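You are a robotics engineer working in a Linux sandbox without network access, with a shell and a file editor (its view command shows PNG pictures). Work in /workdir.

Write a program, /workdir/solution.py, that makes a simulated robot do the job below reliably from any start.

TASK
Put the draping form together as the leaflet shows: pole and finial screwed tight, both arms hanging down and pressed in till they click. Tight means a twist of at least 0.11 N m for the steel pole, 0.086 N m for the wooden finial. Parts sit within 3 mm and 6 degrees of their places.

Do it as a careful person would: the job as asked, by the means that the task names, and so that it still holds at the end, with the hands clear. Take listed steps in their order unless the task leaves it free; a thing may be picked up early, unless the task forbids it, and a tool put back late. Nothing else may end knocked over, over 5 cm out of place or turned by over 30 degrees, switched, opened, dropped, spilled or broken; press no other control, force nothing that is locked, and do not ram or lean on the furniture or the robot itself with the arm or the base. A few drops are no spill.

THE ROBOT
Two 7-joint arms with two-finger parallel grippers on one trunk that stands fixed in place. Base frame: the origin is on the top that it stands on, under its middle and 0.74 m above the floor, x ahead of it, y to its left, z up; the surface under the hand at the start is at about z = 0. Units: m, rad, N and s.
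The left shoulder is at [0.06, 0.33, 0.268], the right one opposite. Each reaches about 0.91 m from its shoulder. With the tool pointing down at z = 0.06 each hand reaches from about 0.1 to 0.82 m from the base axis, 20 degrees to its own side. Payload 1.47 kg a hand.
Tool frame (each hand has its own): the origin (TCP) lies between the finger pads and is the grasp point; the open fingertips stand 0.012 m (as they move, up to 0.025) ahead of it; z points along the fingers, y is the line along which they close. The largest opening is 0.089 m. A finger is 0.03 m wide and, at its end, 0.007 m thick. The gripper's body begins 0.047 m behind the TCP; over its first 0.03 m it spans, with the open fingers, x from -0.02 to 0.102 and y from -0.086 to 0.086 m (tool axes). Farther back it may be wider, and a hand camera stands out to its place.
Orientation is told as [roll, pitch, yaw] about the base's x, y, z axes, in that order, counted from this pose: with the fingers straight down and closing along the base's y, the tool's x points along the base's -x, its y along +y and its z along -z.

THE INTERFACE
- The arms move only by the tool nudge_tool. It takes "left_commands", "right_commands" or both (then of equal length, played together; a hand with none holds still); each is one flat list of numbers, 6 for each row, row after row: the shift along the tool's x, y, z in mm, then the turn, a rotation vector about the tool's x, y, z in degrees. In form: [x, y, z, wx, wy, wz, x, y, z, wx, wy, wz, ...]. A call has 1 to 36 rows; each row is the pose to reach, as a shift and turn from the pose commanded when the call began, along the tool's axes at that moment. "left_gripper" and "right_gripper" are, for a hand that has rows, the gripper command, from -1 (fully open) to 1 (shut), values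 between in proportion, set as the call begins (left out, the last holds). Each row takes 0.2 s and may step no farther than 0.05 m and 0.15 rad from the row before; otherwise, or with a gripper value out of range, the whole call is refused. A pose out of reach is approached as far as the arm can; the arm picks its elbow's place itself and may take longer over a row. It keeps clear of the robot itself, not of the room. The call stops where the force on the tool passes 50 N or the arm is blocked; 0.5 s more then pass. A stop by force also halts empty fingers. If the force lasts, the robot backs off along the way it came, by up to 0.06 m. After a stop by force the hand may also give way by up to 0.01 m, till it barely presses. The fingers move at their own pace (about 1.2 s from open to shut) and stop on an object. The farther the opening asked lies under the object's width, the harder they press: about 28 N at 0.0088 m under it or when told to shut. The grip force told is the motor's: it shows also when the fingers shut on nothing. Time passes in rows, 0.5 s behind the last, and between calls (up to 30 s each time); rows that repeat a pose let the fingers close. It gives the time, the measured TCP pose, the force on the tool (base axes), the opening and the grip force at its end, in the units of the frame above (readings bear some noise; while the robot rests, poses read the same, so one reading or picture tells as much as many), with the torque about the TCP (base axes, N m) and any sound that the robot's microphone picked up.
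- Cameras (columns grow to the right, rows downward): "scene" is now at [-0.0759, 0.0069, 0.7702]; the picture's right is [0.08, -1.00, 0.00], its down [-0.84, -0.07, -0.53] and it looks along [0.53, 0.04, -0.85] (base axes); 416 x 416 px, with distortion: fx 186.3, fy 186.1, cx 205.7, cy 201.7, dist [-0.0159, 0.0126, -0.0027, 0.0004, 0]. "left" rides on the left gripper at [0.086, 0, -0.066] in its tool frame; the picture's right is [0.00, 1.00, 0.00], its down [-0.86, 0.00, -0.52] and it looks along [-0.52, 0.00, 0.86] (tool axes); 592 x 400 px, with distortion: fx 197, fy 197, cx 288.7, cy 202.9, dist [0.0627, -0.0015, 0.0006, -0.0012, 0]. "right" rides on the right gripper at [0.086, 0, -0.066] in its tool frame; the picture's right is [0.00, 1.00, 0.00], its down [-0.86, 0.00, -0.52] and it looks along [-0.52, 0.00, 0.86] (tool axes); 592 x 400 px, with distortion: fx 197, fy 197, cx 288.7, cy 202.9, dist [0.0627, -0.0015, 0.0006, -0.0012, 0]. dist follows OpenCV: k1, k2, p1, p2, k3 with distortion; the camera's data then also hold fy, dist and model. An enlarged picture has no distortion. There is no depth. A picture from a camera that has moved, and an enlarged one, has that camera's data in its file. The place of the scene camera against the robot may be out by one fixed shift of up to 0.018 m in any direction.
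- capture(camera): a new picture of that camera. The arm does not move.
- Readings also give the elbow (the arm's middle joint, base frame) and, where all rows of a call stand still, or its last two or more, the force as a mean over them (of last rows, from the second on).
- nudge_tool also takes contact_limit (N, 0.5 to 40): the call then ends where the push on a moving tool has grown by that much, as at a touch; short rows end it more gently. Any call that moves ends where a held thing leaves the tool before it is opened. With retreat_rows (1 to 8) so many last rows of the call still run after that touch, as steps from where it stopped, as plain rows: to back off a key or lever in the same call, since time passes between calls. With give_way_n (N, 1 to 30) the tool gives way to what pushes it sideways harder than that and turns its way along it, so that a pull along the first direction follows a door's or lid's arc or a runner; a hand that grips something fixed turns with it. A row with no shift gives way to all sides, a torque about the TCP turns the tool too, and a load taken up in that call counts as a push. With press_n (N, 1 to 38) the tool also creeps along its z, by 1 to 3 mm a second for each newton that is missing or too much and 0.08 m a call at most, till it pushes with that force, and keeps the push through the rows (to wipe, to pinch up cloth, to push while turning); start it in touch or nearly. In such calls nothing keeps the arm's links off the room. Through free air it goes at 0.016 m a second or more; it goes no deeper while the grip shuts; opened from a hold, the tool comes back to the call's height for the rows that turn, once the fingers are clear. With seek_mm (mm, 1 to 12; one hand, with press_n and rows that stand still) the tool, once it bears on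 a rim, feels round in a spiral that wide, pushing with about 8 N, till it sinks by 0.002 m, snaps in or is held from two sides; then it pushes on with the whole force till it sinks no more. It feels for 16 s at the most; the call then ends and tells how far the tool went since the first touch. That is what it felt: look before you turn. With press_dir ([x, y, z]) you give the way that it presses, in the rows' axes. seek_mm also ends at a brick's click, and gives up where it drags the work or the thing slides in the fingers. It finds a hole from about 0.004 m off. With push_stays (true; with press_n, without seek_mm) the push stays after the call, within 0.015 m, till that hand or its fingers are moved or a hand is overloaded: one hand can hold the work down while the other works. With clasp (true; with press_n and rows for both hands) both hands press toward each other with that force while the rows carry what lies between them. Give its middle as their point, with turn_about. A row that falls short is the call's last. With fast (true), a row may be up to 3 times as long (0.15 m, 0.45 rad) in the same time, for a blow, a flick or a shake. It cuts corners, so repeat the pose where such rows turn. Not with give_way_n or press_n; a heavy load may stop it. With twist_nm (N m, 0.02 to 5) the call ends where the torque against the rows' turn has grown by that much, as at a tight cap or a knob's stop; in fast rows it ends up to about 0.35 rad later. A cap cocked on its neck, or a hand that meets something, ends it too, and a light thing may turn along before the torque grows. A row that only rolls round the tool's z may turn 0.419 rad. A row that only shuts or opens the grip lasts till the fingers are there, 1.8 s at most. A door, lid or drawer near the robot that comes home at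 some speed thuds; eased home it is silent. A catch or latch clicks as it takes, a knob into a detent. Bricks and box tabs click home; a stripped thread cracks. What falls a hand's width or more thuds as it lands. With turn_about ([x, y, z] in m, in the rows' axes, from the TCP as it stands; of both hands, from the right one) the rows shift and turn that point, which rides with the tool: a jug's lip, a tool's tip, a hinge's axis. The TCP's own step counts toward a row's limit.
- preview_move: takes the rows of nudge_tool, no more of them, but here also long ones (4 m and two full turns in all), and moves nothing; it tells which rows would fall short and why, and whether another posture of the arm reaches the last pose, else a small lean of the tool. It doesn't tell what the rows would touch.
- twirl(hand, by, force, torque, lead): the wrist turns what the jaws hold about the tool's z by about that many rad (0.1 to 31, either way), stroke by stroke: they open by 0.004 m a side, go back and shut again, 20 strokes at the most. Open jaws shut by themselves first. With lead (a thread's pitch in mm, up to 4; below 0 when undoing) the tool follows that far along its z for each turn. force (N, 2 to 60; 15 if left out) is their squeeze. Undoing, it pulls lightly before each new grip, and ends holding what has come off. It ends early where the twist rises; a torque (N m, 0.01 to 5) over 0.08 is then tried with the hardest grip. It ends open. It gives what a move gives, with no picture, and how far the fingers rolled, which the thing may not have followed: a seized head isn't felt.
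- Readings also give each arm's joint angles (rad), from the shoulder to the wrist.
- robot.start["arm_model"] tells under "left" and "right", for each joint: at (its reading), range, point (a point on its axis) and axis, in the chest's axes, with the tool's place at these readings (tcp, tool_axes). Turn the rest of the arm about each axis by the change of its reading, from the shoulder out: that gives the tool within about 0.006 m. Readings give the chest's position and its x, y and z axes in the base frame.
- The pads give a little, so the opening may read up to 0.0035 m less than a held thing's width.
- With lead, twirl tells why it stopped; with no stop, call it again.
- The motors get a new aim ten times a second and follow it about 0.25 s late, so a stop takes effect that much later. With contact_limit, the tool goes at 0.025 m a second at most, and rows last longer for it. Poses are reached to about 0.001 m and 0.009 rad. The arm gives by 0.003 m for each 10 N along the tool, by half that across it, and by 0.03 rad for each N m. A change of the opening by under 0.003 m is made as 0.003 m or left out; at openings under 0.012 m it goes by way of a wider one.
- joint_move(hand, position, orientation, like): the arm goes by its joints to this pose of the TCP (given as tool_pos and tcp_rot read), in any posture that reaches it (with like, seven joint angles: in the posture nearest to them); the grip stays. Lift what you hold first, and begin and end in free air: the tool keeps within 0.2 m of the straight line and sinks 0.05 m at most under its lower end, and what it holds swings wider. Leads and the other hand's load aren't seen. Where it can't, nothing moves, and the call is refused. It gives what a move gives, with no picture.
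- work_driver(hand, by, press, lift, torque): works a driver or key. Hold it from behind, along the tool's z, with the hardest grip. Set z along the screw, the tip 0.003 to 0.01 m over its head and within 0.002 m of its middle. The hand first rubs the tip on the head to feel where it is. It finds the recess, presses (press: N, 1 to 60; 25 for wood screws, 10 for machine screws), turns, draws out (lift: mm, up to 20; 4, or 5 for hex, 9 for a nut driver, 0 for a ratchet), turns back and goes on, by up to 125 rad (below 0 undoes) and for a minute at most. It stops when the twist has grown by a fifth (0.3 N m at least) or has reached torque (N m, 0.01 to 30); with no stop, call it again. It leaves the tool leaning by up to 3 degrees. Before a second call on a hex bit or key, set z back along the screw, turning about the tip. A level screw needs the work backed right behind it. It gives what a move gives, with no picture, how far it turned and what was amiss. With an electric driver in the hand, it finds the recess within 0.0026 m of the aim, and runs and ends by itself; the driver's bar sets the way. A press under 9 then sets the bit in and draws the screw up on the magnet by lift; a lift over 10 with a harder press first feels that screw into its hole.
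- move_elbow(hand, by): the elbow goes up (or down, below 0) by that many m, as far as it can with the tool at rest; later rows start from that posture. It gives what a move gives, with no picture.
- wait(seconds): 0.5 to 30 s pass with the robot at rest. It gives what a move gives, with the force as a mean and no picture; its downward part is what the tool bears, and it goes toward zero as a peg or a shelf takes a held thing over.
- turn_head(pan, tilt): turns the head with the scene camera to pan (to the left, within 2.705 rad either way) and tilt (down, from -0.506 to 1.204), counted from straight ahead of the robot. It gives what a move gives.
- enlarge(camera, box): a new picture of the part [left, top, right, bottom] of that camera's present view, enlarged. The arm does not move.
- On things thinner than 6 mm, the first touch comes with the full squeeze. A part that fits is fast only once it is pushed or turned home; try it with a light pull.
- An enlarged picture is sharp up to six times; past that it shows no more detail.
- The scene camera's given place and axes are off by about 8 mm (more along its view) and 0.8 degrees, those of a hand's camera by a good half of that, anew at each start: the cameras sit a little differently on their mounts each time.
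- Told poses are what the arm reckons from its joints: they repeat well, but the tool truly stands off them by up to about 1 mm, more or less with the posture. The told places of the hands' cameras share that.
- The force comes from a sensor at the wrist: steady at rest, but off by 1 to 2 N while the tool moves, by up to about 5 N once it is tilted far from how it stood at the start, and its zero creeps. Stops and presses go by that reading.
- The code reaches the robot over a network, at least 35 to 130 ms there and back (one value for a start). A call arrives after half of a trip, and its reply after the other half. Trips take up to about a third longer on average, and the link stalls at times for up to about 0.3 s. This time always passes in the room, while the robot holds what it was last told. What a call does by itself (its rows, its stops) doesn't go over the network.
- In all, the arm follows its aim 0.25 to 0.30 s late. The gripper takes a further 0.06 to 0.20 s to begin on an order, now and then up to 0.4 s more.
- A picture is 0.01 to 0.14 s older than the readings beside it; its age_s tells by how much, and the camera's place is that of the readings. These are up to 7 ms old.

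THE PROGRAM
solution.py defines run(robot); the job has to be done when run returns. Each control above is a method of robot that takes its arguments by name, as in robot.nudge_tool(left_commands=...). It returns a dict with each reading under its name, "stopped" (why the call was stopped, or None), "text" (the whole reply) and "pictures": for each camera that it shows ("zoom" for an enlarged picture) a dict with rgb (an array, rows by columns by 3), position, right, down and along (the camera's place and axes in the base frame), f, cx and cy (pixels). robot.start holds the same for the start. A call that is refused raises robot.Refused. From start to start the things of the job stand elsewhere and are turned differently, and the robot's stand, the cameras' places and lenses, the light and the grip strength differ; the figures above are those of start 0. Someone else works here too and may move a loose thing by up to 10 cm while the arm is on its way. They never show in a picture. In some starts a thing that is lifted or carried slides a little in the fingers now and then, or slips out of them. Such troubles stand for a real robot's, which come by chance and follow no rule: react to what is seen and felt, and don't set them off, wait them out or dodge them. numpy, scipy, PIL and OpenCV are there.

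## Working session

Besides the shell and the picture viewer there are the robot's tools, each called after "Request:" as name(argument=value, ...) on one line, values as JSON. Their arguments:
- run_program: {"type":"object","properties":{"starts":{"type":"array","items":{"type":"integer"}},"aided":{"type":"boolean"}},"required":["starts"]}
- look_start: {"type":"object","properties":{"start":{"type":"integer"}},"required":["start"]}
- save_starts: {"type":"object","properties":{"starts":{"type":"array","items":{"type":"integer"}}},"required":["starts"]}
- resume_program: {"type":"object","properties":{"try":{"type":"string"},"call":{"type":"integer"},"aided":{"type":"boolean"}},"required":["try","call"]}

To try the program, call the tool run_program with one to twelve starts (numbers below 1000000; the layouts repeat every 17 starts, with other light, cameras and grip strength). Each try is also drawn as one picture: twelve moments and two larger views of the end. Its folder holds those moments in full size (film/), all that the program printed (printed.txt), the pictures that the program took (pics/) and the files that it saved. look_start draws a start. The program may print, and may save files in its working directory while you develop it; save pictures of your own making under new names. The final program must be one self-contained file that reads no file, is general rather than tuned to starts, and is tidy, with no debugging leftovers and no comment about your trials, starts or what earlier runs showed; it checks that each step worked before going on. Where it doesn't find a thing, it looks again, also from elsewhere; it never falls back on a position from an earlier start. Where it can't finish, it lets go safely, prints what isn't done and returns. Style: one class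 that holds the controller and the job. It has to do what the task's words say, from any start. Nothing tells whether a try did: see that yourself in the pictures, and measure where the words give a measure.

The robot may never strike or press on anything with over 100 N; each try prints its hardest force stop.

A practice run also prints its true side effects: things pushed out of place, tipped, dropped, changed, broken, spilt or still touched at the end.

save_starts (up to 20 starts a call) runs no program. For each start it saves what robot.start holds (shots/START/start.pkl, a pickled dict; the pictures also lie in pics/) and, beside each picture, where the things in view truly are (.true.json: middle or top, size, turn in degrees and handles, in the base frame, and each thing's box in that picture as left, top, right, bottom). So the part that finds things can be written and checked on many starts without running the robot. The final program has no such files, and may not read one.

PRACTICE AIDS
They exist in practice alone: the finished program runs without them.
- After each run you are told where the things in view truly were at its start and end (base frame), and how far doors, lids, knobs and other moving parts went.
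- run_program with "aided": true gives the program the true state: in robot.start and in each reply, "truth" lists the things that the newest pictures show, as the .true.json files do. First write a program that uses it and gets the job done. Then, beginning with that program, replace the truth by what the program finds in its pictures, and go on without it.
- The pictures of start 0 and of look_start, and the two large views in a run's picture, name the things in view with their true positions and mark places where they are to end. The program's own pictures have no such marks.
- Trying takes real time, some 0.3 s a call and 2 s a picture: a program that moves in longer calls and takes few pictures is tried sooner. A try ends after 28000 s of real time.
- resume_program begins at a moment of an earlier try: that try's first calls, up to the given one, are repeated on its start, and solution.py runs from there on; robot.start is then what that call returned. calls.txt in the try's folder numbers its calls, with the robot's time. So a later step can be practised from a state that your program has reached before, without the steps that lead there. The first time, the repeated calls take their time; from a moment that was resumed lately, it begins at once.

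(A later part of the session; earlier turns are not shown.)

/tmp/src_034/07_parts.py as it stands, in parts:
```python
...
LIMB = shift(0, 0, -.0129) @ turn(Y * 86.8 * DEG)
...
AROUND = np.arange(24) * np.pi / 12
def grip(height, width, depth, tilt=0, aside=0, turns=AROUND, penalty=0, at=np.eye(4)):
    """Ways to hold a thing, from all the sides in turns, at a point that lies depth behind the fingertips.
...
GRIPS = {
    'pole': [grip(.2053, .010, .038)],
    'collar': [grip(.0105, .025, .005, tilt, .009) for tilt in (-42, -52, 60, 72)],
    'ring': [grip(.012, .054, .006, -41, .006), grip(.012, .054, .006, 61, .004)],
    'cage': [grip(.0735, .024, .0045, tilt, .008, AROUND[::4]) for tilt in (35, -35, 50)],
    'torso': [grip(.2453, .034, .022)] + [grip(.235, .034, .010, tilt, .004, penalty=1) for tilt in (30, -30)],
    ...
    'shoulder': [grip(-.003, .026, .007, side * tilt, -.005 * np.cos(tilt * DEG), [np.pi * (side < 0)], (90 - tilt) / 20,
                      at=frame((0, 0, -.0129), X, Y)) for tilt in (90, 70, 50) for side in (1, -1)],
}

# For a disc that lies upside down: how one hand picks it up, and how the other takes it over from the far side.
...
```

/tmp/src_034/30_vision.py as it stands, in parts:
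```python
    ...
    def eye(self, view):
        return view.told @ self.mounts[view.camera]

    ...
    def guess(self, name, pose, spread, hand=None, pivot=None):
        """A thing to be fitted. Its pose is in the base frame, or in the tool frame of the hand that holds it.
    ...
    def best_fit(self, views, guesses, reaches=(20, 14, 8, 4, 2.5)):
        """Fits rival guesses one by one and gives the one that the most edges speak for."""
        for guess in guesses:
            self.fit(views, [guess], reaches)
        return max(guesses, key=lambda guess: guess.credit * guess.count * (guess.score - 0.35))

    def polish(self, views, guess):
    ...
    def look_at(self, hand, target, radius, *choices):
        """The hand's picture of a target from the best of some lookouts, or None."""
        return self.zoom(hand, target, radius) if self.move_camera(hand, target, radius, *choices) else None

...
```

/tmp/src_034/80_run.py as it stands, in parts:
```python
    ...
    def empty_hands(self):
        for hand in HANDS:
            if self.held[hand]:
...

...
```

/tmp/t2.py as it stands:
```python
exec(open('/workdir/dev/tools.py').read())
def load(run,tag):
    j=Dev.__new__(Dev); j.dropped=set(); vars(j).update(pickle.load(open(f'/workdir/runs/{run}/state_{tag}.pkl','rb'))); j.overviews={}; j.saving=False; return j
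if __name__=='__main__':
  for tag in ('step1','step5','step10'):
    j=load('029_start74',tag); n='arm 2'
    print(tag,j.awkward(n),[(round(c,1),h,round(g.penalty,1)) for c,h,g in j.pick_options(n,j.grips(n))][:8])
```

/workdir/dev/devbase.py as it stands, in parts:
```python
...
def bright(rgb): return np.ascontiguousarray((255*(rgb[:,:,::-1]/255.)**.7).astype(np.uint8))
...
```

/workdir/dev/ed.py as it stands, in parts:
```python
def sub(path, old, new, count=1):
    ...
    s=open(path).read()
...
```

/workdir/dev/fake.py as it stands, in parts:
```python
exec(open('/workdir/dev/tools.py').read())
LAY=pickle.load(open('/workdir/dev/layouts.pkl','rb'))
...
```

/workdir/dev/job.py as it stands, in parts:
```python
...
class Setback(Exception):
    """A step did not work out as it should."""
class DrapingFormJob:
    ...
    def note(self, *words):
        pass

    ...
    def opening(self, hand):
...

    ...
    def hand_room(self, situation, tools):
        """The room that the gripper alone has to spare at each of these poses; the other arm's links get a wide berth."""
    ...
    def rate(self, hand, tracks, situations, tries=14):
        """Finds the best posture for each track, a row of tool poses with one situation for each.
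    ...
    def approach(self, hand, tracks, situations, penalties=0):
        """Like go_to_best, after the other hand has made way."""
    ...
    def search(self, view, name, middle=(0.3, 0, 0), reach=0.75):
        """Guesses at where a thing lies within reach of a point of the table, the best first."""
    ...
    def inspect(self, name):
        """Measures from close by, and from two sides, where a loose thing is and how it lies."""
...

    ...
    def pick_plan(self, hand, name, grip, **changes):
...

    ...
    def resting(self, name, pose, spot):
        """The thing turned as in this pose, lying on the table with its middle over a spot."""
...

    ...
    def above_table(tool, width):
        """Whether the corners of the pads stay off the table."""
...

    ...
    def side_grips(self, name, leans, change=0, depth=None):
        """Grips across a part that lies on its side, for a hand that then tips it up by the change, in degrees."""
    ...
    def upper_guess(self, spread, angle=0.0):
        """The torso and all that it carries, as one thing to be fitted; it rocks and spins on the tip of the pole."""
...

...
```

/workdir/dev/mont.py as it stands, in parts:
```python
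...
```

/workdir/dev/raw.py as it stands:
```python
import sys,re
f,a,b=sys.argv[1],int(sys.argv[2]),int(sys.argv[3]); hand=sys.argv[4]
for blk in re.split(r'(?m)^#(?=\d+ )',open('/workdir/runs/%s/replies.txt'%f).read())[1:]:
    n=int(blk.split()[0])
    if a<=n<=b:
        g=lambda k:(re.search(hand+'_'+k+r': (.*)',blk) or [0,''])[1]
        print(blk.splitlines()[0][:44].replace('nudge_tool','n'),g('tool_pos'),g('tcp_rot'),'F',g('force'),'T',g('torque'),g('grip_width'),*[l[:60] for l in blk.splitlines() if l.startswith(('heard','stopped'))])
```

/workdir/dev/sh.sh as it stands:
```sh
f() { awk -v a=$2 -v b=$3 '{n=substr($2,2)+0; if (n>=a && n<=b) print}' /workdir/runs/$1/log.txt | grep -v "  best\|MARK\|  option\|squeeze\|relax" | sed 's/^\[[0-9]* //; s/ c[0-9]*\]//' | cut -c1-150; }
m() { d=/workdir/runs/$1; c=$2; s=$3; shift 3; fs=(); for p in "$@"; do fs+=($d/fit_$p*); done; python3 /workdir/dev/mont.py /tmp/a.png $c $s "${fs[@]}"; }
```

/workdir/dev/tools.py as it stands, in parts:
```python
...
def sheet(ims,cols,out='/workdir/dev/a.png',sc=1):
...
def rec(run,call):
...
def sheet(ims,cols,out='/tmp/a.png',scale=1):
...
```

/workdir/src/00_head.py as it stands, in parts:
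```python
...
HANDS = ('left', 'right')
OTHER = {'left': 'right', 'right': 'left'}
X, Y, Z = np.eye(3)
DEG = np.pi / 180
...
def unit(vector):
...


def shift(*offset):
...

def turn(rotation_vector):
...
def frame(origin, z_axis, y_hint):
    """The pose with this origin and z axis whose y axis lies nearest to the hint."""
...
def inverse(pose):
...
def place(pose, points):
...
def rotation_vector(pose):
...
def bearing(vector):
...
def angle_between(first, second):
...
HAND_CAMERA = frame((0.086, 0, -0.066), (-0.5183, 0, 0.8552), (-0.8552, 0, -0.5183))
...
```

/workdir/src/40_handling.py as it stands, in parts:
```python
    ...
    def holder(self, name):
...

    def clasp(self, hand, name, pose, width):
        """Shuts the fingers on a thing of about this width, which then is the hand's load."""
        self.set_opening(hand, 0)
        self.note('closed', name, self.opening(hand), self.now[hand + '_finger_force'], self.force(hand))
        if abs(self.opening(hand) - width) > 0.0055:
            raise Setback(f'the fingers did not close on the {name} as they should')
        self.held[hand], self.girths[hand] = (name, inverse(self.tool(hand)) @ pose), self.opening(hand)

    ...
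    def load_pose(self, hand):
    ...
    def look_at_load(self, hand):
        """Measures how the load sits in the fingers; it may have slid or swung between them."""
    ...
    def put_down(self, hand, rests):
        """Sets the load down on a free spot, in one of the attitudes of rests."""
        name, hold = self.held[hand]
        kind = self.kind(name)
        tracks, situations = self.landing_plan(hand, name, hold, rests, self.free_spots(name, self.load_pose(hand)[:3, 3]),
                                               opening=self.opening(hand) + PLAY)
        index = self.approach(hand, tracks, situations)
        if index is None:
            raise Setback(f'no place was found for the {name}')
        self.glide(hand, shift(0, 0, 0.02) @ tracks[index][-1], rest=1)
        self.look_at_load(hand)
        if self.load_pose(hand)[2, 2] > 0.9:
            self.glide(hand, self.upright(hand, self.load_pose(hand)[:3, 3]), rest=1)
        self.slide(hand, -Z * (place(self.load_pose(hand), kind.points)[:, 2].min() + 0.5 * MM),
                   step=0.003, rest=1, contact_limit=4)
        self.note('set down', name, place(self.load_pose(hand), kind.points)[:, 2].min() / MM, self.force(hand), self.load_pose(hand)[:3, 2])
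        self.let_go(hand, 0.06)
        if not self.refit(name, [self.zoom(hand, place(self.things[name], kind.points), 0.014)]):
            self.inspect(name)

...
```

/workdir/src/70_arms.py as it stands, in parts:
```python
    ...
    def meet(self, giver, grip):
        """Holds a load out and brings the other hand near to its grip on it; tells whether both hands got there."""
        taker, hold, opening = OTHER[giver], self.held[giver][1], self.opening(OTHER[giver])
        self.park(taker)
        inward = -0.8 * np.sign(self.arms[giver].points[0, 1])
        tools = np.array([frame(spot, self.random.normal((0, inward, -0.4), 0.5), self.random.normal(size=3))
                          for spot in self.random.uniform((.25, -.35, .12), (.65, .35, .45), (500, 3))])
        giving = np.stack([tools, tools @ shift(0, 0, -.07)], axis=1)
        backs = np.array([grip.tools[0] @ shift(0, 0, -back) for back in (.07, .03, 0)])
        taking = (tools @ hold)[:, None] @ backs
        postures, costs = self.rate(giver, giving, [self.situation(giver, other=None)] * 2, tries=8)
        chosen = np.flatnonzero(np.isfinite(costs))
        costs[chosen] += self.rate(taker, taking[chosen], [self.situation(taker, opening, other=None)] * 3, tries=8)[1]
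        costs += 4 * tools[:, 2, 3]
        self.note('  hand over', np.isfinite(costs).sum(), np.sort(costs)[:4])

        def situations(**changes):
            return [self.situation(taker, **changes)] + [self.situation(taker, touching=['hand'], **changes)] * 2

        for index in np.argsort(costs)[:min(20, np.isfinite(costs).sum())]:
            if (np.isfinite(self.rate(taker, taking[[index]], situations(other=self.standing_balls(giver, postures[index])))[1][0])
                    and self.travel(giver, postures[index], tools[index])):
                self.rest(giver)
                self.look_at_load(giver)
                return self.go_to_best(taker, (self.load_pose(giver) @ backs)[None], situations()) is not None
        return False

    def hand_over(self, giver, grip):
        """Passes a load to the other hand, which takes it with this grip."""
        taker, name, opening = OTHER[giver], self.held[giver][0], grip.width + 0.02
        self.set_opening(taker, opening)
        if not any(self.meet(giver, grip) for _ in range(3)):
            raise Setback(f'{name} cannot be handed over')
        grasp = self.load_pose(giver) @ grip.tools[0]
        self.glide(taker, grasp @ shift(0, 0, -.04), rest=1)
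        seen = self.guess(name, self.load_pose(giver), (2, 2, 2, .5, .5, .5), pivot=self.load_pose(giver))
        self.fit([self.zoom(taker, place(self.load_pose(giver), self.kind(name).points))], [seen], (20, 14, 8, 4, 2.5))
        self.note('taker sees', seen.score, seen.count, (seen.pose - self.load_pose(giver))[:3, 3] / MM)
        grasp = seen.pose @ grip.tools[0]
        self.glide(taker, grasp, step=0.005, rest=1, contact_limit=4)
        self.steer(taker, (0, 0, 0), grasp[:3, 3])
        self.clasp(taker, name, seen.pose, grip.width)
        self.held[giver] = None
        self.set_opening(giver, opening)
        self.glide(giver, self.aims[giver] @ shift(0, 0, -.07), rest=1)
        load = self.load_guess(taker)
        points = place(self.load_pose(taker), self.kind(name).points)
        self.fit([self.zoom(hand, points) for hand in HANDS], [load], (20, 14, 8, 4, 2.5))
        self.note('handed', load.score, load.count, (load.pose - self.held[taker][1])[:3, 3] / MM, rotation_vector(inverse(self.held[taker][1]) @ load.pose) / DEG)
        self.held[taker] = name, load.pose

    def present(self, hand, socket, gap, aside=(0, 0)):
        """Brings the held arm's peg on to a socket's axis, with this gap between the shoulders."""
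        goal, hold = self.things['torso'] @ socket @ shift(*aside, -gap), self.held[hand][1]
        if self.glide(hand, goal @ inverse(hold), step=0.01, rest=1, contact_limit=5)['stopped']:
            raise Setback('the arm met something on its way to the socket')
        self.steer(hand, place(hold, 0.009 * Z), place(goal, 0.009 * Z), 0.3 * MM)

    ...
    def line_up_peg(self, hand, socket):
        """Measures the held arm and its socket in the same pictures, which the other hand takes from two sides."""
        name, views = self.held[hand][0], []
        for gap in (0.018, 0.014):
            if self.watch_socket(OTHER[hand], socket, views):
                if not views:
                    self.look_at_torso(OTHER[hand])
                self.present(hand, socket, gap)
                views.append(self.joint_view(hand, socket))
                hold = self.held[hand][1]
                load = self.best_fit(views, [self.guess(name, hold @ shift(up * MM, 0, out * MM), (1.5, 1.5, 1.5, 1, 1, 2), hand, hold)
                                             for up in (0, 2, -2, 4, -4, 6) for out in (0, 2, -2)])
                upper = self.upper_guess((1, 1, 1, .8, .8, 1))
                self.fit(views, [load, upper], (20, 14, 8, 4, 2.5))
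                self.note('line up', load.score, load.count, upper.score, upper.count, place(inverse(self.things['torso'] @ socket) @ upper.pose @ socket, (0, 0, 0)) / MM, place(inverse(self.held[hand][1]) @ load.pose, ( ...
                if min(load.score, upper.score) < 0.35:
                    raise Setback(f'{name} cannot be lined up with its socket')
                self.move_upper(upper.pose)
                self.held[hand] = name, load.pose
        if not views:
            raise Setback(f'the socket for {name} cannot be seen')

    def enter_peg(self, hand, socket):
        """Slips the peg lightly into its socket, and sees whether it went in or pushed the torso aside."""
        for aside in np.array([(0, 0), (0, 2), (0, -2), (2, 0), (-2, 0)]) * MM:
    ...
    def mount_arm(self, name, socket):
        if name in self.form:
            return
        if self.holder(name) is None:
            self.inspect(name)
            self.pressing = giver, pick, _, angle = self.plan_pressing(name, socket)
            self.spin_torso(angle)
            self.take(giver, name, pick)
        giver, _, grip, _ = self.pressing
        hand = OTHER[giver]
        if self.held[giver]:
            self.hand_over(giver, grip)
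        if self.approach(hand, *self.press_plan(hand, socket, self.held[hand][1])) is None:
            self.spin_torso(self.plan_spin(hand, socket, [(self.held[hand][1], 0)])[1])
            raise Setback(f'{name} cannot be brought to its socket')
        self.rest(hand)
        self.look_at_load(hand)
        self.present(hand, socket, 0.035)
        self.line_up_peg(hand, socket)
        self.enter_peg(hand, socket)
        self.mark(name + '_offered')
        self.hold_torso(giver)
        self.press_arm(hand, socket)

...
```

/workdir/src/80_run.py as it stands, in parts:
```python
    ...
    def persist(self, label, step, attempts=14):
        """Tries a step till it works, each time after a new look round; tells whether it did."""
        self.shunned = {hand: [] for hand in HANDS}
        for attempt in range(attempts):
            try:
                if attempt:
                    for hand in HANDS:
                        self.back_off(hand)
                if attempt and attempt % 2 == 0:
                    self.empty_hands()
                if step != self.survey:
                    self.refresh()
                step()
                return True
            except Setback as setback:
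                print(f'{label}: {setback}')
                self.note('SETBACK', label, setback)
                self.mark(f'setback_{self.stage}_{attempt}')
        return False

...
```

View /tmp/a.png

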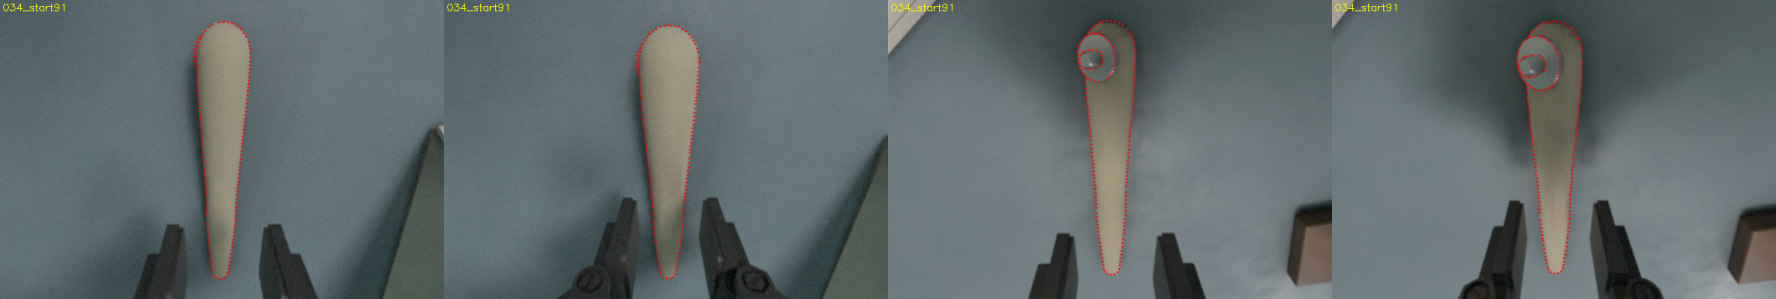

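```bash
cd /workdir; python3 - <<'E'
exec(open('/workdir/dev/ed.py').read())
sub('30_vision.py','''        return max(guesses, key=lambda guess: guess.credit * guess.count * (guess.score - 0.35))
''','''        return max(guesses, key=self.support)

    @staticmethod
    def support(guess):
        return guess.credit * guess.count * (guess.score - 0.35)

    def best_roll(self, views, guess, lead):
        """A fitted guess for an arm, or one rolled about its limb if that has this lead in support."""
        limbs = [guess.pose @ LIMB @ turn(Z * angle) for angle in np.arange(0, 360, 12) * DEG]
        rival = self.best_fit(views, [self.guess(guess.names[0], limb @ inverse(LIMB), (1, 1, 1, .5, .5, 4), guess.hand, limb)
                                      for limb in limbs], (14, 8, 4, 2.5))
        self.note('roll', self.support(guess), self.support(rival), rotation_vector(inverse(guess.pose @ LIMB) @ rival.pose @ LIMB) / DEG)
        return rival if self.support(rival) > self.support(guess) + lead else guess
''')
sub('07_parts.py','''                      at=frame((0, 0, -.0129), X, Y)) for tilt in (90, 70, 50) for side in (1, -1)],
''','''                      at=frame((0, 0, -.0129), X, Y)) for tilt in (90, 70, 50) for side in (1, -1)],
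    'limb': [grip(0, .023, .008, turns=[0], at=shift(place(LIMB, (0, 0, -.08))))],
''')
sub('40_handling.py','''    def clasp(self, hand, name, pose, width):
        """Shuts the fingers on a thing of about this width, which then is the hand's load."""''','''    def clasp(self, hand, name, pose, width, excess=0.0055):
        """Shuts the fingers on a thing of about this width, which then is the hand's load."""''')
sub('40_handling.py','if abs(self.opening(hand) - width) > 0.0055:','if not -0.0055 < self.opening(hand) - width < excess:')
sub('40_handling.py','''        """Sets the load down on a free spot, in one of the attitudes of rests."""''','''        """Sets the load down on a free spot, in one of the attitudes of rests; the more upright the better."""''')
sub('40_handling.py','''        index = self.approach(hand, tracks, situations)
        if index is None:
            raise Setback(f'no place was found''','''        index = self.approach(hand, tracks, situations, 4 * np.arccos(np.clip(tracks[:, -1, 2] @ hold[:, 2], -1, 1)))
        if index is None:
            raise Setback(f'no place was found''')
sub('70_arms.py','''        taker, hold, opening = OTHER[giver], self.held[giver][1], self.opening(OTHER[giver])
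''','''        taker, (name, hold), opening = OTHER[giver], self.held[giver], self.opening(OTHER[giver])
''')
sub('70_arms.py','''        costs += 4 * tools[:, 2, 3]
''','''        by_shoulder = any(grip is other for other in GRIPS['shoulder'])
        costs += 4 * tools[:, 2, 3] - 1.5 * by_shoulder * (tools @ hold)[:, :3, 0] @ unit((0, inward, 1))
''')
sub('70_arms.py','''                self.look_at_load(giver)
                return''','''                self.look_at_load(giver)
                if by_shoulder:
                    self.look_at_peg(giver)
                return''')
sub('70_arms.py','''    def hand_over(self, giver, grip):''','''    def look_at_peg(self, hand):
        """Measures how a held arm has rolled in the fingers, with the other hand's camera from beyond its shoulder."""
        name, hold = self.held[hand]
        limb = self.load_pose(hand) @ LIMB
        lookouts = self.lookouts(np.zeros(3), (.15, .21), np.array([85, 72, 60]) * DEG, AROUND)
        eyes = (lookouts @ HAND_CAMERA)[:, :3, 3]
        view = self.look_at(OTHER[hand], limb[:3, 3], 0.035, limb @ lookouts, [],
                            12 * np.linalg.norm(eyes, axis=1) + 15 * np.linalg.norm(eyes[:, :2] + 0.02 * X[:2], axis=1))
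        if view is not None:
            seen = self.best_roll([view], self.best_fit([view], [
                self.guess(name, self.load_pose(hand), (2, 2, 2, 1, 1, 3), pivot=limb)], (30, 20, 14, 8, 4, 2.5)), 6)
            self.held[hand] = name, hold @ LIMB @ turn(Z * bearing((inverse(limb) @ seen.pose @ LIMB)[:3, 0])) @ inverse(LIMB)
            self.note('peg', seen.score, seen.count, bearing((inverse(limb) @ seen.pose @ LIMB)[:3, 0]) / DEG, place(inverse(limb), self.eye(view)[:3, 3]))

    def hand_over(self, giver, grip):''')
sub('70_arms.py','self.clasp(taker, name, seen.pose, grip.width)','self.clasp(taker, name, seen.pose, grip.width, excess=0.001)')
sub('70_arms.py','''    def present(self''','''    def hand_back(self):
        """Passes an arm that is held by its shoulder to the other hand, which can lay it down with its peg up."""
        for hand, load in list(self.held.items()):
            if load and load[0].startswith('arm') and load[1][2, 2] > 0 and np.linalg.norm(load[1][:3, 3]) < 0.04:
                self.hand_over(hand, GRIPS['limb'][0])

    def present(self''')
sub('70_arms.py','''                upper = self.upper_guess((1, 1, 1, .8, .8, 1))
''','''                load = self.best_roll(views, load, 12) if len(views) > 1 else load
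                upper = self.upper_guess((1, 1, 1, .8, .8, 1))
''')
sub('70_arms.py','''            raise Setback(f'the socket for {name} cannot be seen')
''','''            raise Setback(f'the socket for {name} cannot be seen')
        if abs(bearing(self.held[hand][1][2:0:-1, 2])) > 20 * DEG:
            raise Setback(f'{name} sits askew in the fingers')
''')
sub('70_arms.py','''        if self.holder(name) is None:
            self.inspect(name)
''','''        if self.pressing is None:
            self.empty_hands()
        if self.holder(name) is None:
            self.pressing = None
            self.inspect(name)
''')
sub('80_run.py','''                if attempt and attempt % 2 == 0:
                    self.empty_hands()
''','''                if attempt % 4 == 2:
                    self.hand_back()
                if attempt % 2 == 0:
                    self.empty_hands()
''')
E
grep -n "taker, (name, hold)" src/70_arms.py; source dev/sh.sh; f 034_start84 440 530 | grep -v "refresh"; echo; f 034_start86 465 550 | grep -v refresh
```

```text
62:        taker, (name, hold), opening = OTHER[giver], self.held[giver], self.opening(OTHER[giver])
#440 lowered torso True 3.289 [-0.1 -0.5 -0.4] [-0.3588 -0.424] [-0.5508 -0.6994]
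#446 lowered torso True 5.406 [0.70 -2.90 -0.70] [-2.16 0.83] [-2.27 0.21]
#447 lowered torso True 5.306 [0.70 -2.90 -0.50] [-1.99 0.11] [-2.17 0.01]
#448 lowered torso True 5.306 [0.50 -3.00 -0.30] [-1.81 -0.62] [-2.07 0.01]
#449 lowered torso True 5.306 [0.60 -2.90 -0.30] [-1.69 -1.36] [-1.97 0.11]
#450 lowered torso True 3.599 [0.70 -2.30 -4.40] [-1.54 -2.09] [-2.59 0.79]
#451 lowered torso True 3.094 [-0.1 -0.3 -0.2] [-1.35 -2.73] [-2.01 0.45]
#457 lowered torso True 3.199 [-0.1 0 0.2] [1.45 -1.68] [1.54 -2.58]
#463 lowered torso True 3.433 [0.3 0.4 0] [-2.35 -1.36] [-1.79 -1.17]
#469 lowered torso True 4.846 [-1.10 -2.40 -3.20] [1.63 0.51] [2.03 -0.17]
#470 lowered torso True 5.146 [-0.90 -2.40 -0.70] [1.34 -0.12] [2.81 -0.56]
#471 lowered torso True 5.046 [-0.50 -1.40 -0.10] [1.10 -0.76] [2.82 -0.95]
#477 lowered torso True 5.006 [0.8 0 -0.3] [-0.55 -2.62] [0.39 -3.25]
#483 lowered torso True 8.337 [0.60 -3.10 -0.80] [-0.17 1.77] [0.89 1.43]
#484 lowered torso True 8.328 [0.60 -3.10 -0.70] [-0.02 1.01] [0.41 1.81]
#485 lowered torso True 8.212 [0.80 -3.30 -0.50] [0.1227 0.2489] [0.94 2.22]
#486 lowered torso True 8.084 [0.60 -2.90 -0.50] [0.3134 -0.5376] [-0.07 2.59]
#487 lowered torso True 8.114 [0.70 -3.00 -0.80] [0.46 -1.27] [1.21 2.18]
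#488 lowered torso True 8.102 [0.90 -2.90 -0.60] [0.64 -2.01] [0.82 2.27]
#489 lowered torso True 8.102 [0.60 -2.80 -0.30] [0.86 -2.73] [0.72 2.57]
#490 lowered torso True 8.002 [0.30 -3.00 0.10] [1.01 -3.44] [0.92 2.97]
#491 lowered torso True 7.963 [0.80 -3.10 1.10] [1.09 -4.19] [2.24 1.50]
#492 lowered torso True 7.794 [1.50 -2.90 2.30] [1.28 -4.95] [2.85 0.69]
#493 lowered torso True 7.869 [1.20 -3.10 2.00] [1.65 -5.65] [2.75 1.47]
#494 lowered torso True 7.875 [0.70 -3.40 1.90] [1.94 -6.39] [2.99 0.90]
#495 lowered torso True 7.892 [1.90 -2.50 2.30] [2.10 -7.20] [3.33 0.91]
#496 lowered torso True 7.802 [1.50 -2.10 2.40] [2.57 -7.81] [3.49 0.82]
#496 SETBACK the torso the torso did not go down on to its seat
#510 load torso 0.6768 234 [0.99 0.16 1.93] [0.0355 -0.0348 -0.266]
#516 line up torso 0.6181 510 [-0.54 1.05 -1.05] 0.6357 714 [2.28 1.29 0.05]
#522 line up torso 0.6152 509 [-0.2637 0.203 0.5539] 0.6619 632 [-0.4343 0.2001 0.0434]
#525 lowered torso False 49.59 [0 -0.3 0.1] [0 0] [0.0848 -0.507]
#526 lowered torso False 29.39 [0.1 -0.3 0] [0 0] [-0.2045 -0.2347]
#527 lowered torso False 8.792 [0 -0.4 0.1] [0 0] [0.1679 -0.0454]
#528 lowered torso True 2.495 [0 -0.2 0.7] [0 0] [-0.0045 -0.4347]

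#465 line up torso 0.5543 502 [0.19 0.10 -1.38] 0.6392 636 [-0.1457 0.0189 -0.002]
#470 lowered torso False 49.27 [0.1 -0.2 0.1] [0 0] [-0.0179 0.3179]
#471 lowered torso False 29.27 [0.1 -0.2 0.1] [0 0] [-0.3179 0.2179]
#472 lowered torso False 9.166 [0 0 0.1] [0 0] [-0.0179 0.2179]
#473 lowered torso True 3.26 [0.3 -0.2 0.4] [0 0] [-0.1306 -0.4532]
#479 lowered torso True 5.22 [3.10 0.80 -0.90] [-1.46 -1.65] [-0.88 -1.66]
#480 lowered torso True 5.208 [2.80 1.30 -0.20] [-0.70 -1.45] [-1.29 -1.93]
#481 lowered torso True 3.103 [1.10 0.20 0.40] [-0.01 -1.13] [-0.90 -1.76]
#487 lowered torso True 3.448 [-0.3 -0.3 0.3] [1.46 1.65] [2.19 1.69]
#493 lowered torso True 3.822 [0.4 0.1 0.3] [0.70 -2.09] [1.55 -3.17]
#499 lowered torso True 6.077 [1.60 -1.70 -0.70] [-0.70 2.09] [-0.40 1.77]
#500 lowered torso True 4.369 [0.60 -1.10 -3.20] [-0.25 1.61] [-1.67 3.61]
#506 lowered torso True 4.111 [1.30 0.60 0.50] [2.16 -0.44] [3.19 0.91]
#512 lowered torso True 7.185 [2.60 1.90 -0.40] [-2.16 0.44] [-1.48 0.23]
#513 lowered torso True 7.17 [2.80 1.40 -0.30] [-1.52 0.90] [-2.34 0.40]
#514 lowered torso True 7.07 [3.10 1.20 -0.10] [-0.84 1.25] [-1.87 0.73]
#515 lowered torso True 7.054 [2.90 2.00 -0.20] [-0.09 1.53] [-1.95 0.11]
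#516 lowered torso True 7.07 [3.00 1.10 0.00] [0.59 2.00] [-2.37 0.93]
#517 lowered torso True 6.954 [3.20 1.60 0.00] [1.32 2.27] [-2.05 0.41]
#518 lowered torso True 6.732 [3.00 1.90 -0.30] [2.07 2.65] [-1.96 -0.21]
#519 lowered torso True 6.533 [3.30 1.30 1.60] [2.78 3.09] [-1.28 -0.30]
#520 lowered torso True 6.232 [3.10 1.40 1.30] [3.55 3.40] [-1.47 -0.00]
#521 lowered torso True 5.109 [1.60 0.60 -2.20] [4.29 3.73] [-1.16 0.21]
#522 lowered torso True 4.284 [0 0 0.2] [4.81 3.93] [-0.9565 -0.2227]
#522 SETBACK the torso the torso did not go down on to its seat
#531 load torso 0.7059 221 [8.81 1.25 6.94] [0.19 1.79 0.16]
#535 line up torso 0.7015 500 [-0.04 0.05 -1.33] 0.6986 713 [0.6501 0.1061 -0.1297]
#541 line up torso 0.6808 489 [0.0326 -0.1714 0.0823] 0.6869 652 [0.2796 0.0146 -0.158]
#545 lowered torso False 49.63 [0.2 -0.1 -0.1] [0 0] [0.3095 -0.5132]
#546 lowered torso False 28.84 [0.1 -0.2 -0.2] [0 0] [0.1677 -0.627]
#547 lowered torso False 8.934 [0 -0.9 0.1] [0 0] [-0.0905 0.1868]
#548 lowered torso True 1.935 [-0.20 -1.10 -0.10] [0 0] [-0.7999 0.7432]
```

```bash
cd /workdir; python3 - <<'E'
import glob,re,collections
D=collections.defaultdict(list)
for f in sorted(glob.glob('runs/02[6-9]*/log.txt')+glob.glob('runs/03*/log.txt')):
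    L=[l for l in open(f) if '  best' not in l]
    prev=None
    for l in L:
        m=re.search(r'lowered (\w+) (True|False) ([-\d.]+)',l)
        if m and m[2]=='True' and float(m[3])<12 and prev!=m[1]: D[m[1]].append(round(float(m[3]),1)); prev=m[1]
        if m and m[2]=='False' and float(m[3])<0 and prev!=m[1]: D[m[1]].append('free%.1f'%float(m[3])); prev=m[1]
        if 'line up' in l: prev=None
for k,v in D.items(): print(k,v)
E
```

```text
pole [4.9, 1.9, 2.8, 5.8, 5.2, 7.6, 6.6, 3.9, 2.1, 5.7, 2.7, 3.5, 3.1, 3.4, 2.9, 4.0, 2.2, 6.6, 3.3, 2.9, 5.2]
ring [1.6, 1.4, 1.0, 1.7, 1.3, 1.5, 1.3, 1.1, 1.2, 1.5, 0.9, 1.5, 1.1, 1.5, 1.2, 1.6, 1.2, 1.5, 1.2, 1.7]
cage [-0.3, 1.2, 0.6, 0.8, 0.8, 0.2, 0.6, 0.3, 'free-0.8', 0.3, -0.1, 0.0, 'free-1.9', 0.8, 0.8, 0.9, 1.0, 0.8, 0.9]
torso [0.5, 1.3, 2.1, 'free-1.5', 0.9, 0.9, 2.4, 'free-0.9', 1.2, -0.1, 0.8, 'free-1.7', 1.4, 1.4, 0.1, 0.3, 1.4, 3.3, 2.5, 3.3, 1.9, 'free-2.1']
plate ['free-1.2', 'free-0.9', -0.5, -0.3, 'free-0.6', 'free-0.6', -0.1, 'free-0.5', 0.5, 0.7, 0.9, 'free-1.3', -0.4, 'free-0.8', -0.4, -0.4, -0.1, -0.2, 'free-1.6']
finial [4.9, 10.1, 5.2, 5.8, 6.2, 5.9, 5.9, 5.6, 6.3, 6.0, 5.1, 4.9, 5.7, 5.5, 5.3, 5.6, 4.9, 5.4, 5.6]
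```

```bash
cd /workdir; source dev/sh.sh; f 034_start81 293 546 | grep -v "refresh\|close look" | cut -c1-190 | head -70; grep "inspected finial" runs/034_start81/log.txt | sed 's/\[[^]]*\] //; s/\[[^]]*\]//' | head -20
```

```text
#309 inspected finial [0.7565 0.4286 0.3434 0.352 0.7532 0.519 0.3951 0.4334 0] 0.7234 [0.2933 0.2095 0.0301] [-0.067 0.7318 -0.6782]
#309 tilt finial 132.7
#321 closed finial 0.024 27.5 [0.30 0.20 2.70]
#321 SETBACK making room the finial slipped out of the fingers
#340 inspected finial [0.9264 0.4177 0.3275 0.403 0.9202 0.4519 0.4055 0.3951 0] 0.9225 [0.2864 0.1821 0.0085] [-0.1694 0.9657 0.1966]
#340 tilt finial 78.66
#353 closed finial 0 21.6 [0.30 -0.60 13.60]
#353 SETBACK making room the fingers did not close on the finial as they should
#371 inspected finial [0.3049 0.3125 0.2616 0.3745 0.9159 0.5286 0.477 0.438 0] 0.8732 [0.2868 0.1821 0.0092] [-0.1291 0.9748 0.1819]
#371 tilt finial 79.52
#382 closed finial 0 22.1 [-0.40 -1.40 12.40]
#382 SETBACK making room the fingers did not close on the finial as they should
#400 inspected finial [0.333 0.3802 0.3397 0.8925 0.8717 0.5148 0.518 0.4814 0] 0.7639 [0.2868 0.1821 0.0092] [-0.125 0.976 0.1783]
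#400 tilt finial 79.73
#412 closed finial 0 21.9 [-0.20 -1.20 11.30]
#412 SETBACK making room the fingers did not close on the finial as they should
#430 inspected finial [0.3228 0.9113 0.4079 0.3884 0.9036 0.4945 0.5418 0.1788 0] 0.8592 [0.2867 0.1824 0.0092] [-0.1199 0.9762 0.1806]
#430 tilt finial 79.6
#442 closed finial 0.0204 22.7 [1.70 -3.10 10.70]
#442 SETBACK making room the fingers did not close on the finial as they should
#461 inspected finial [0.2956 0.274 0.4012 0.9189 0.9122 0.483 0.3486 0.4282 0] 0.8841 [0.2836 0.1807 0.0089] [-0.0888 0.9754 0.2019]
#461 tilt finial 78.35
#473 closed finial 0 21.8 [0.40 -1.30 12.10]
#473 SETBACK making room the fingers did not close on the finial as they should
#492 inspected finial [0.9576 0.2243 0.2293 0.2348 0.9571 0.3847 0.4738 0.4025 0] 0.9278 [0.2851 0.1807 0.0085] [-0.0684 0.9816 0.1784]
#492 tilt finial 79.72
#505 closed finial 0.024 28.3 [0.10 -0.80 2.20]
#505 SETBACK making room the finial slipped out of the fingers
#523 inspected finial [0.8612 0.3941 0.2995 0.4001 0.8591 0.4527 0.4206 0.3823 0] 0.8182 [0.2881 0.1808 0.0094] [0.0079 0.9838 0.1793]
#523 tilt finial 79.67
#535 closed finial 0.0264 27.4 [-0.6 -0.6 0.4]
#537 load finial 0.9602 103 [-0.61 1.14 0.60] [-1.39 -0.04 -2.38]
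#541 load finial 1 97 [-0.20 -1.00 -1.00] [1.08 -0.30 1.88]
#543 set down finial -0.3884 [-0.4 -0.5 -0.3] [-0.0008 -0.0032 1]
#546 tilt finial 0.586
inspected finial  0.7742 [0.2929 0.2093 0.03] [-0.0628 0.7309 -0.6796]
inspected finial  0.7234 [0.2933 0.2095 0.0301] [-0.067 0.7318 -0.6782]
inspected finial  0.9225 [0.2864 0.1821 0.0085] [-0.1694 0.9657 0.1966]
inspected finial  0.8732 [0.2868 0.1821 0.0092] [-0.1291 0.9748 0.1819]
inspected finial  0.7639 [0.2868 0.1821 0.0092] [-0.125 0.976 0.1783]
inspected finial  0.8592 [0.2867 0.1824 0.0092] [-0.1199 0.9762 0.1806]
inspected finial  0.8841 [0.2836 0.1807 0.0089] [-0.0888 0.9754 0.2019]
inspected finial  0.9278 [0.2851 0.1807 0.0085] [-0.0684 0.9816 0.1784]
inspected finial  0.8182 [0.2881 0.1808 0.0094] [0.0079 0.9838 0.1793]
inspected finial  0.8333 [0.4501 0.2984 -0.0006] [0.00 0.00 1.00]
```

```bash
cd /workdir; source dev/sh.sh; sed -n '/#309 /,/#353 /p' runs/034_start81/log.txt | cut -c1-150 | head -30; ls runs/034_start81 | grep "^fit_03[0-5]" | tr '\n' ' '; cat > /tmp/t10.py <<'E'
exec(open('/workdir/dev/tools.py').read())
import glob
cs=[int(f[-8:-4]) for f in sorted(glob.glob('/workdir/runs/034_start81/rec_*.pkl'))]
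print([c for c in cs if 100<c<540])
ims=[]
for c in cs:
    if 305<c<356 or 520<c<536:
        j,v=rec('034_start81',c)
        if v.camera!='scene':
            im=bright(v.rgb); cv2.putText(im,str(c),(5,20),0,.7,(0,255,255),2); ims.append(im)
sheet(ims[:12],4,scale=.65)
print({n:p[:3,3].round(3).tolist() for n,p in j.things.items() if p is not None})
E
python3 /tmp/t10.py
```

```text
[473 #309 c61] inspected finial [0.7565 0.4286 0.3434 0.352 0.7532 0.519 0.3951 0.4334 0] 0.7234 [0.2933 0.2095 0.0301] [-0.067 0.7318 -0.6782]
[473 #309 c61] tilt finial 132.7
[473 #309 c61]   option finial right 3.951
[473 #309 c61]   option finial right 4.624
[477 #310 c62]   best left 48 48 0.4171 [-0.44 -0.56 -0.31 1.70 -0.18 1.97 0.79]
[479 #311 c62]   best right 1 1 2.642 [1.05 0.56 0.15 1.60 -0.10 0.99 -0.43]
[486 #316 c62] close look finial 0.8779 0.8779 216 [-1.53 0.25 -0.80]
[487 #318 c62] close look finial 0.8596 0.8219 386 [-0.10 -1.32 -1.55]
[492 #321 c62] closed finial 0.024 27.5 [0.30 0.20 2.70]
[493 #321 c62] SETBACK making room the finial slipped out of the fingers
[493 #321 c62] MARK setback_6_0
[496 #322 c62]   best right 48 30 0.9016 [-0.76 -0.52 -0.15 1.71 -0.08 1.95 -0.13]
[502 #332 c63] refresh 0.853 353 [0.6838 -0.8535 -0.0049] []
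[502 #332 c64]   best left 430 299 2.533 [0.49 -0.21 -0.10 2.61 0.01 0.98 0.12]
[508 #336 c65]   best left 414 288 4.703 [1.40 -0.84 0.05 2.68 -0.19 1.40 -1.15]
[514 #340 c66] inspected finial [0.9264 0.4177 0.3275 0.403 0.9202 0.4519 0.4055 0.3951 0] 0.9225 [0.2864 0.1821 0.0085] [-0.1694 0.9657 0.1966]
[514 #340 c66] tilt finial 78.66
[514 #340 c66]   option finial right 3.53
[514 #340 c67]   option finial right 4.018
[517 #341 c67]   best left 48 48 0.7684 [-0.08 -0.64 -0.47 1.69 -0.30 2.02 -1.38]
[522 #343 c67]   best right 1 1 2.635 [1.05 0.48 0.15 1.73 -0.08 0.94 -0.51]
[530 #348 c67] close look finial 0.8193 0.8193 146 [-1.18 -0.07 -0.41]
[531 #350 c67] close look finial 0.8568 0.8449 289 [0.0148 -0.0928 -0.1615]
[536 #353 c67] closed finial 0 21.6 [0.30 -0.60 13.60]
fit_0302_094_0.jpg fit_0306_095_s.jpg fit_0309_096_s.jpg fit_0309_097_0.jpg fit_0309_097_1.jpg fit_0309_098_0.jpg fit_0309_098_1.jpg fit_0309_099_0.jpg fit_0309_099_1.jpg fit_0309_100_0.jpg fit_0309_100_1.jpg fit_0309_101_0.jpg fit_0309_101_1.jpg fit_0309_102_0.jpg fit_0309_102_1.jpg fit_0309_103_0.jpg fit_0309_103_1.jpg fit_0309_104_0.jpg fit_0309_104_1.jpg fit_0309_105_b.jpg fit_0316_106_b.jpg fit_0318_107_b.jpg fit_0332_108_0.jpg fit_0336_109_s.jpg fit_0340_110_s.jpg fit_0340_111_0.jpg fit_0340_111_1.jpg fit_0340_112_0.jpg fit_0340_112_1.jpg fit_0340_113_0.jpg fit_0340_113_1.jpg fit_0340_114_0.jpg fit_0340_114_1.jpg fit_0340_115_0.jpg fit_0340_115_1.jpg fit_0340_116_0.jpg fit_0340_116_1.jpg fit_0340_117_0.jpg fit_0340_117_1.jpg fit_0340_118_0.jpg fit_0340_118_1.jpg fit_0340_119_b.jpg fit_0348_120_b.jpg fit_0350_121_b.jpg [107, 110, 114, 118, 120, 125, 128, 133, 134, 137, 138, 146, 155, 162, 179, 184, 191, 198, 200, 205, 206, 207, 213, 215, 216, 221, 222, 231, 253, 256, 260, 264, 266, 271, 275, 280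, 281, 283, 284, 302, 306, 309, 316, 318, 332, 336, 340, 348, 350, 364, 368, 371, 377, 379, 393, 397, 400, 407, 409, 423, 427, 430, 437, 439, 454, 458, 461, 468, 470, 484, 488, 492, 500, 502, 516, 520, 523, 530, 532, 537]
{'foot': [0.204, 0.065, -0.0], 'leaflet': [0.68, 0.148, 0.0], 'torso': [0.414, -0.208, 0.0], 'block': [0.258, 0.279, -0.001], 'pole': [0.204, 0.065, 0.03], 'cage': [0.204, 0.065, 0.092], 'ring': [0.204, 0.065, 0.045], 'finial': [0.287, 0.182, 0.009], 'plate': [0.42, 0.064, -0.0], 'arm 1': [0.106, -0.251, 0.026], 'arm 2': [0.247, -0.253, 0.026]}
```

View /tmp/a.png

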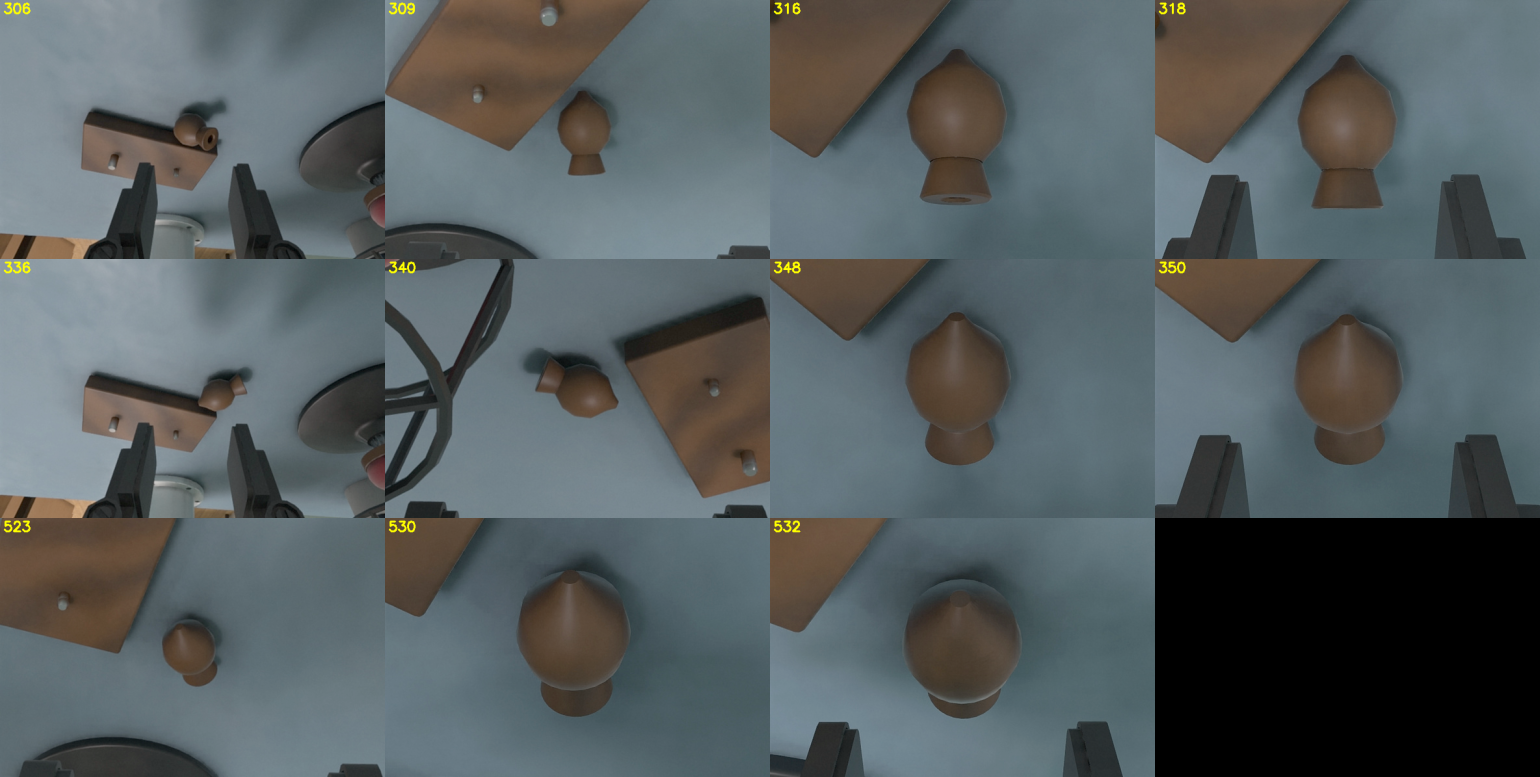

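```bash
cd /workdir; python3 dev/raw.py 034_start81 349 354 right; python3 dev/raw.py 034_start81 319 321 right;  python3 dev/raw.py 034_start81 533 536 right; grep -n "option finial\|closed finial\|tilt finial" runs/034_start81/log.txt | cut -c1-90 | head -60; cat > /tmp/t11.py <<'E'
exec(open('/tmp/t2.py').read().split("if __name__")[0])
j=load('034_start81','setback_6_2'); n='finial'
print(j.things[n][:3,3], j.things[n][:3,2])
for label,G in (('tip',j.side_grips(n, range(0, 61, 10), 80)),('side',j.side_grips(n, range(-45, 46, 15))),('draw',j.side_grips(n,[0],depth=-.0035))):
    lying=j.resting(n,j.things[n],Z)
    for g in G:
        for h in HANDS:
            T,S=j.pick_plan(h,n,g,other=None)
            rooms=[j.hand_room(s,T[:,i])[0] for i,s in enumerate(S)]
            if h=='right': print(label,'%.0f'%(angle_between((j.things[n]@g.tools[0])[:3,2],-Z)/DEG),j.above_table(lying@g.tools[0],g.width),np.array(rooms).round(3),end=' ')
        print([round(float(j.rate(h,*j.pick_plan(h,n,g,other=None))[1].min()),1) for h in HANDS])
E
python3 /tmp/t11.py
```

```text
349 n {} [0.2815, 0.2042, 0.0761] [0.003, 0.002, -1.398] F [0.3, 0.1, -0.1] T [-0.03, 0.05, 0.01] 0.0387
350 enlarge {'camera': 'right', 'box': [227,   F  T  
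351 n {} [0.2817, 0.2043, 0.0706] [0.002, 0.0, -1.4] F [0.1, -0.1, 0.2] T [0.01, 0.03, 0.01] 0.0387
352 n {'contact_limit': 5} [0.2809, 0.2037, 0.0402] [0.002, 0.0, -1.4] F [0.1, -0.2, -0.2] T [0.02, 0.03, 0.01] 0.0387
353 n {'right_gripper': 1.0} [0.2825, 0.2082, 0.0506] [0.011, 0.012, -1.389] F [0.3, -0.6, 13.6] T [-0.03, 0.02, 0.02] 0.0
354 n {'contact_limit': 10} [0.2814, 0.2037, 0.0594] [0.003, 0.001, -1.391] F [0.1, 0.1, 0.3] T [-0.02, 0.04, 0.0] 0.0 stopped in row 2 (right hand): the held thing left the tool;
319 n {} [0.2901, 0.2248, 0.0713] [0.019, 0.028, -1.485] F [0.2, 0.1, -0.1] T [-0.03, 0.04, 0.0] 0.0387
320 n {'contact_limit': 5} [0.29, 0.2252, 0.041] [0.019, 0.028, -1.485] F [0.1, 0.0, 0.2] T [-0.01, 0.03, 0.01] 0.0387
321 n {'right_gripper': 1.0} [0.2903, 0.226, 0.0425] [0.019, 0.03, -1.485] F [0.3, 0.2, 2.7] T [-0.02, 0.05, 0.01] 0.024
533 n {} [0.2873, 0.2089, 0.0614] [0.03, -0.352, -1.585] F [-0.2, -0.4, 0.1] T [0.04, -0.02, 0.03] 0.0387
534 n {'contact_limit': 5} [0.2864, 0.2088, 0.0318] [0.03, -0.35, -1.583] F [-0.4, -0.5, 0.1] T [0.05, -0.04, 0.04] 0.0387
535 n {'right_gripper': 1.0} [0.2864, 0.2088, 0.0319] [0.03, -0.35, -1.583] F [-0.6, -0.6, 0.4] T [0.07, -0.06, 0.05] 0.0264
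536 n {} [0.2862, 0.2088, 0.1067] [0.03, -0.35, -1.583] F [-0.4, -0.7, 0.0] T [0.08, -0.05, 0.04] 0.0264
49:[135 #99 c28] tilt finial 132.8
141:[473 #309 c61] tilt finial 132.7
142:[473 #309 c61]   option finial right 3.951
143:[473 #309 c61]   option finial right 4.624
148:[492 #321 c62] closed finial 0.024 27.5 [0.30 0.20 2.70]
156:[514 #340 c66] tilt finial 78.66
157:[514 #340 c66]   option finial right 3.53
158:[514 #340 c67]   option finial right 4.018
163:[536 #353 c67] closed finial 0 21.6 [0.30 -0.60 13.60]
171:[554 #371 c71] tilt finial 79.52
172:[554 #371 c72]   option finial right 3.419
173:[554 #371 c72]   option finial right 4.017
178:[571 #382 c72] closed finial 0 22.1 [-0.40 -1.40 12.40]
186:[589 #400 c77] tilt finial 79.73
187:[589 #400 c77]   option finial right 3.446
188:[589 #400 c77]   option finial right 3.975
193:[609 #412 c77] closed finial 0 21.9 [-0.20 -1.20 11.30]
201:[626 #430 c81] tilt finial 79.6
202:[626 #430 c82]   option finial right 3.438
203:[626 #430 c82]   option finial right 4.026
208:[645 #442 c82] closed finial 0.0204 22.7 [1.70 -3.10 10.70]
216:[666 #461 c86] tilt finial 78.35
217:[666 #461 c86]   option finial right 3.443
218:[666 #461 c86]   option finial right 4.106
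223:[684 #473 c87] closed finial 0 21.8 [0.40 -1.30 12.10]
231:[703 #492 c91] tilt finial 79.72
232:[703 #492 c91]   option finial right 3.453
233:[703 #492 c91]   option finial right 4.073
238:[723 #505 c92] closed finial 0.024 28.3 [0.10 -0.80 2.20]
246:[743 #523 c96] tilt finial 79.67
247:[743 #523 c96]   option finial right 5.172
248:[743 #523 c96]   option finial right 7.09
249:[743 #523 c96]   option finial right inf
254:[762 #535 c97] closed finial 0.0264 27.4 [-0.6 -0.6 0.4]
260:[776 #546 c98] tilt finial 0.586
310:[909 #661 c122] tilt finial 0
311:[909 #661 c122]   option finial left 2.489
315:[920 #670 c122] closed finial 0.0264 27.3 [0.3 -0.2 -0.1]
[0.2861 0.1829 0.0093] [-0.1402  0.9731  0.183 ]
tip 0 True [ 0.023  0.03  -0.005] [inf, inf]
tip 0 True [ 0.038  0.03  -0.005] [inf, inf]
tip 10 True [ 0.037  0.029 -0.005] [inf, inf]
tip 10 True [ 0.037  0.029 -0.005] [inf, inf]
tip 20 True [ 0.036  0.028 -0.004] [inf, inf]
tip 20 True [ 0.036  0.028 -0.004] [inf, inf]
tip 30 True [ 0.036  0.028 -0.003] [inf, inf]
tip 30 True [ 0.036  0.028 -0.003] [inf, inf]
tip 40 True [ 0.036  0.028 -0.003] [inf, inf]
tip 40 True [ 0.036  0.024 -0.004] [inf, inf]
tip 50 True [ 0.036  0.028 -0.004] [inf, inf]
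tip 50 True [ 0.021  0.005 -0.023] [inf, inf]
tip 60 True [ 0.036  0.025 -0.013] [inf, inf]
tip 60 True [-0.001 -0.008 -0.032] [inf, inf]
side 45 False [-0.013 -0.006 -0.012] [inf, inf]
side 45 False [-0.013 -0.006 -0.012] [inf, inf]
side 30 False [ 0.001  0.014 -0.002] [inf, inf]
side 30 False [ 0.008  0.014 -0.002] [inf, inf]
side 15 True [ 0.008  0.019 -0.004] [inf, inf]
side 15 True [ 0.025  0.031 -0.004] [inf, inf]
side 0 True [ 0.023  0.03  -0.005] [inf, inf]
side 0 True [ 0.038  0.03  -0.005] [inf, inf]
side 15 True [ 0.036  0.028 -0.005] [inf, inf]
side 15 True [ 0.036  0.028 -0.005] [inf, inf]
side 30 False [ 0.034  0.026 -0.005] [inf, inf]
side 30 False [ 0.034  0.026 -0.005] [inf, inf]
side 45 False [ 0.032  0.024 -0.008] [inf, inf]
side 45 False [ 0.029  0.013 -0.016] [inf, inf]
draw 0 True [0.028 0.031 0.002] [5.0, 2.3]
draw 0 True [0.047 0.038 0.002] [6.7, 1.8]
```

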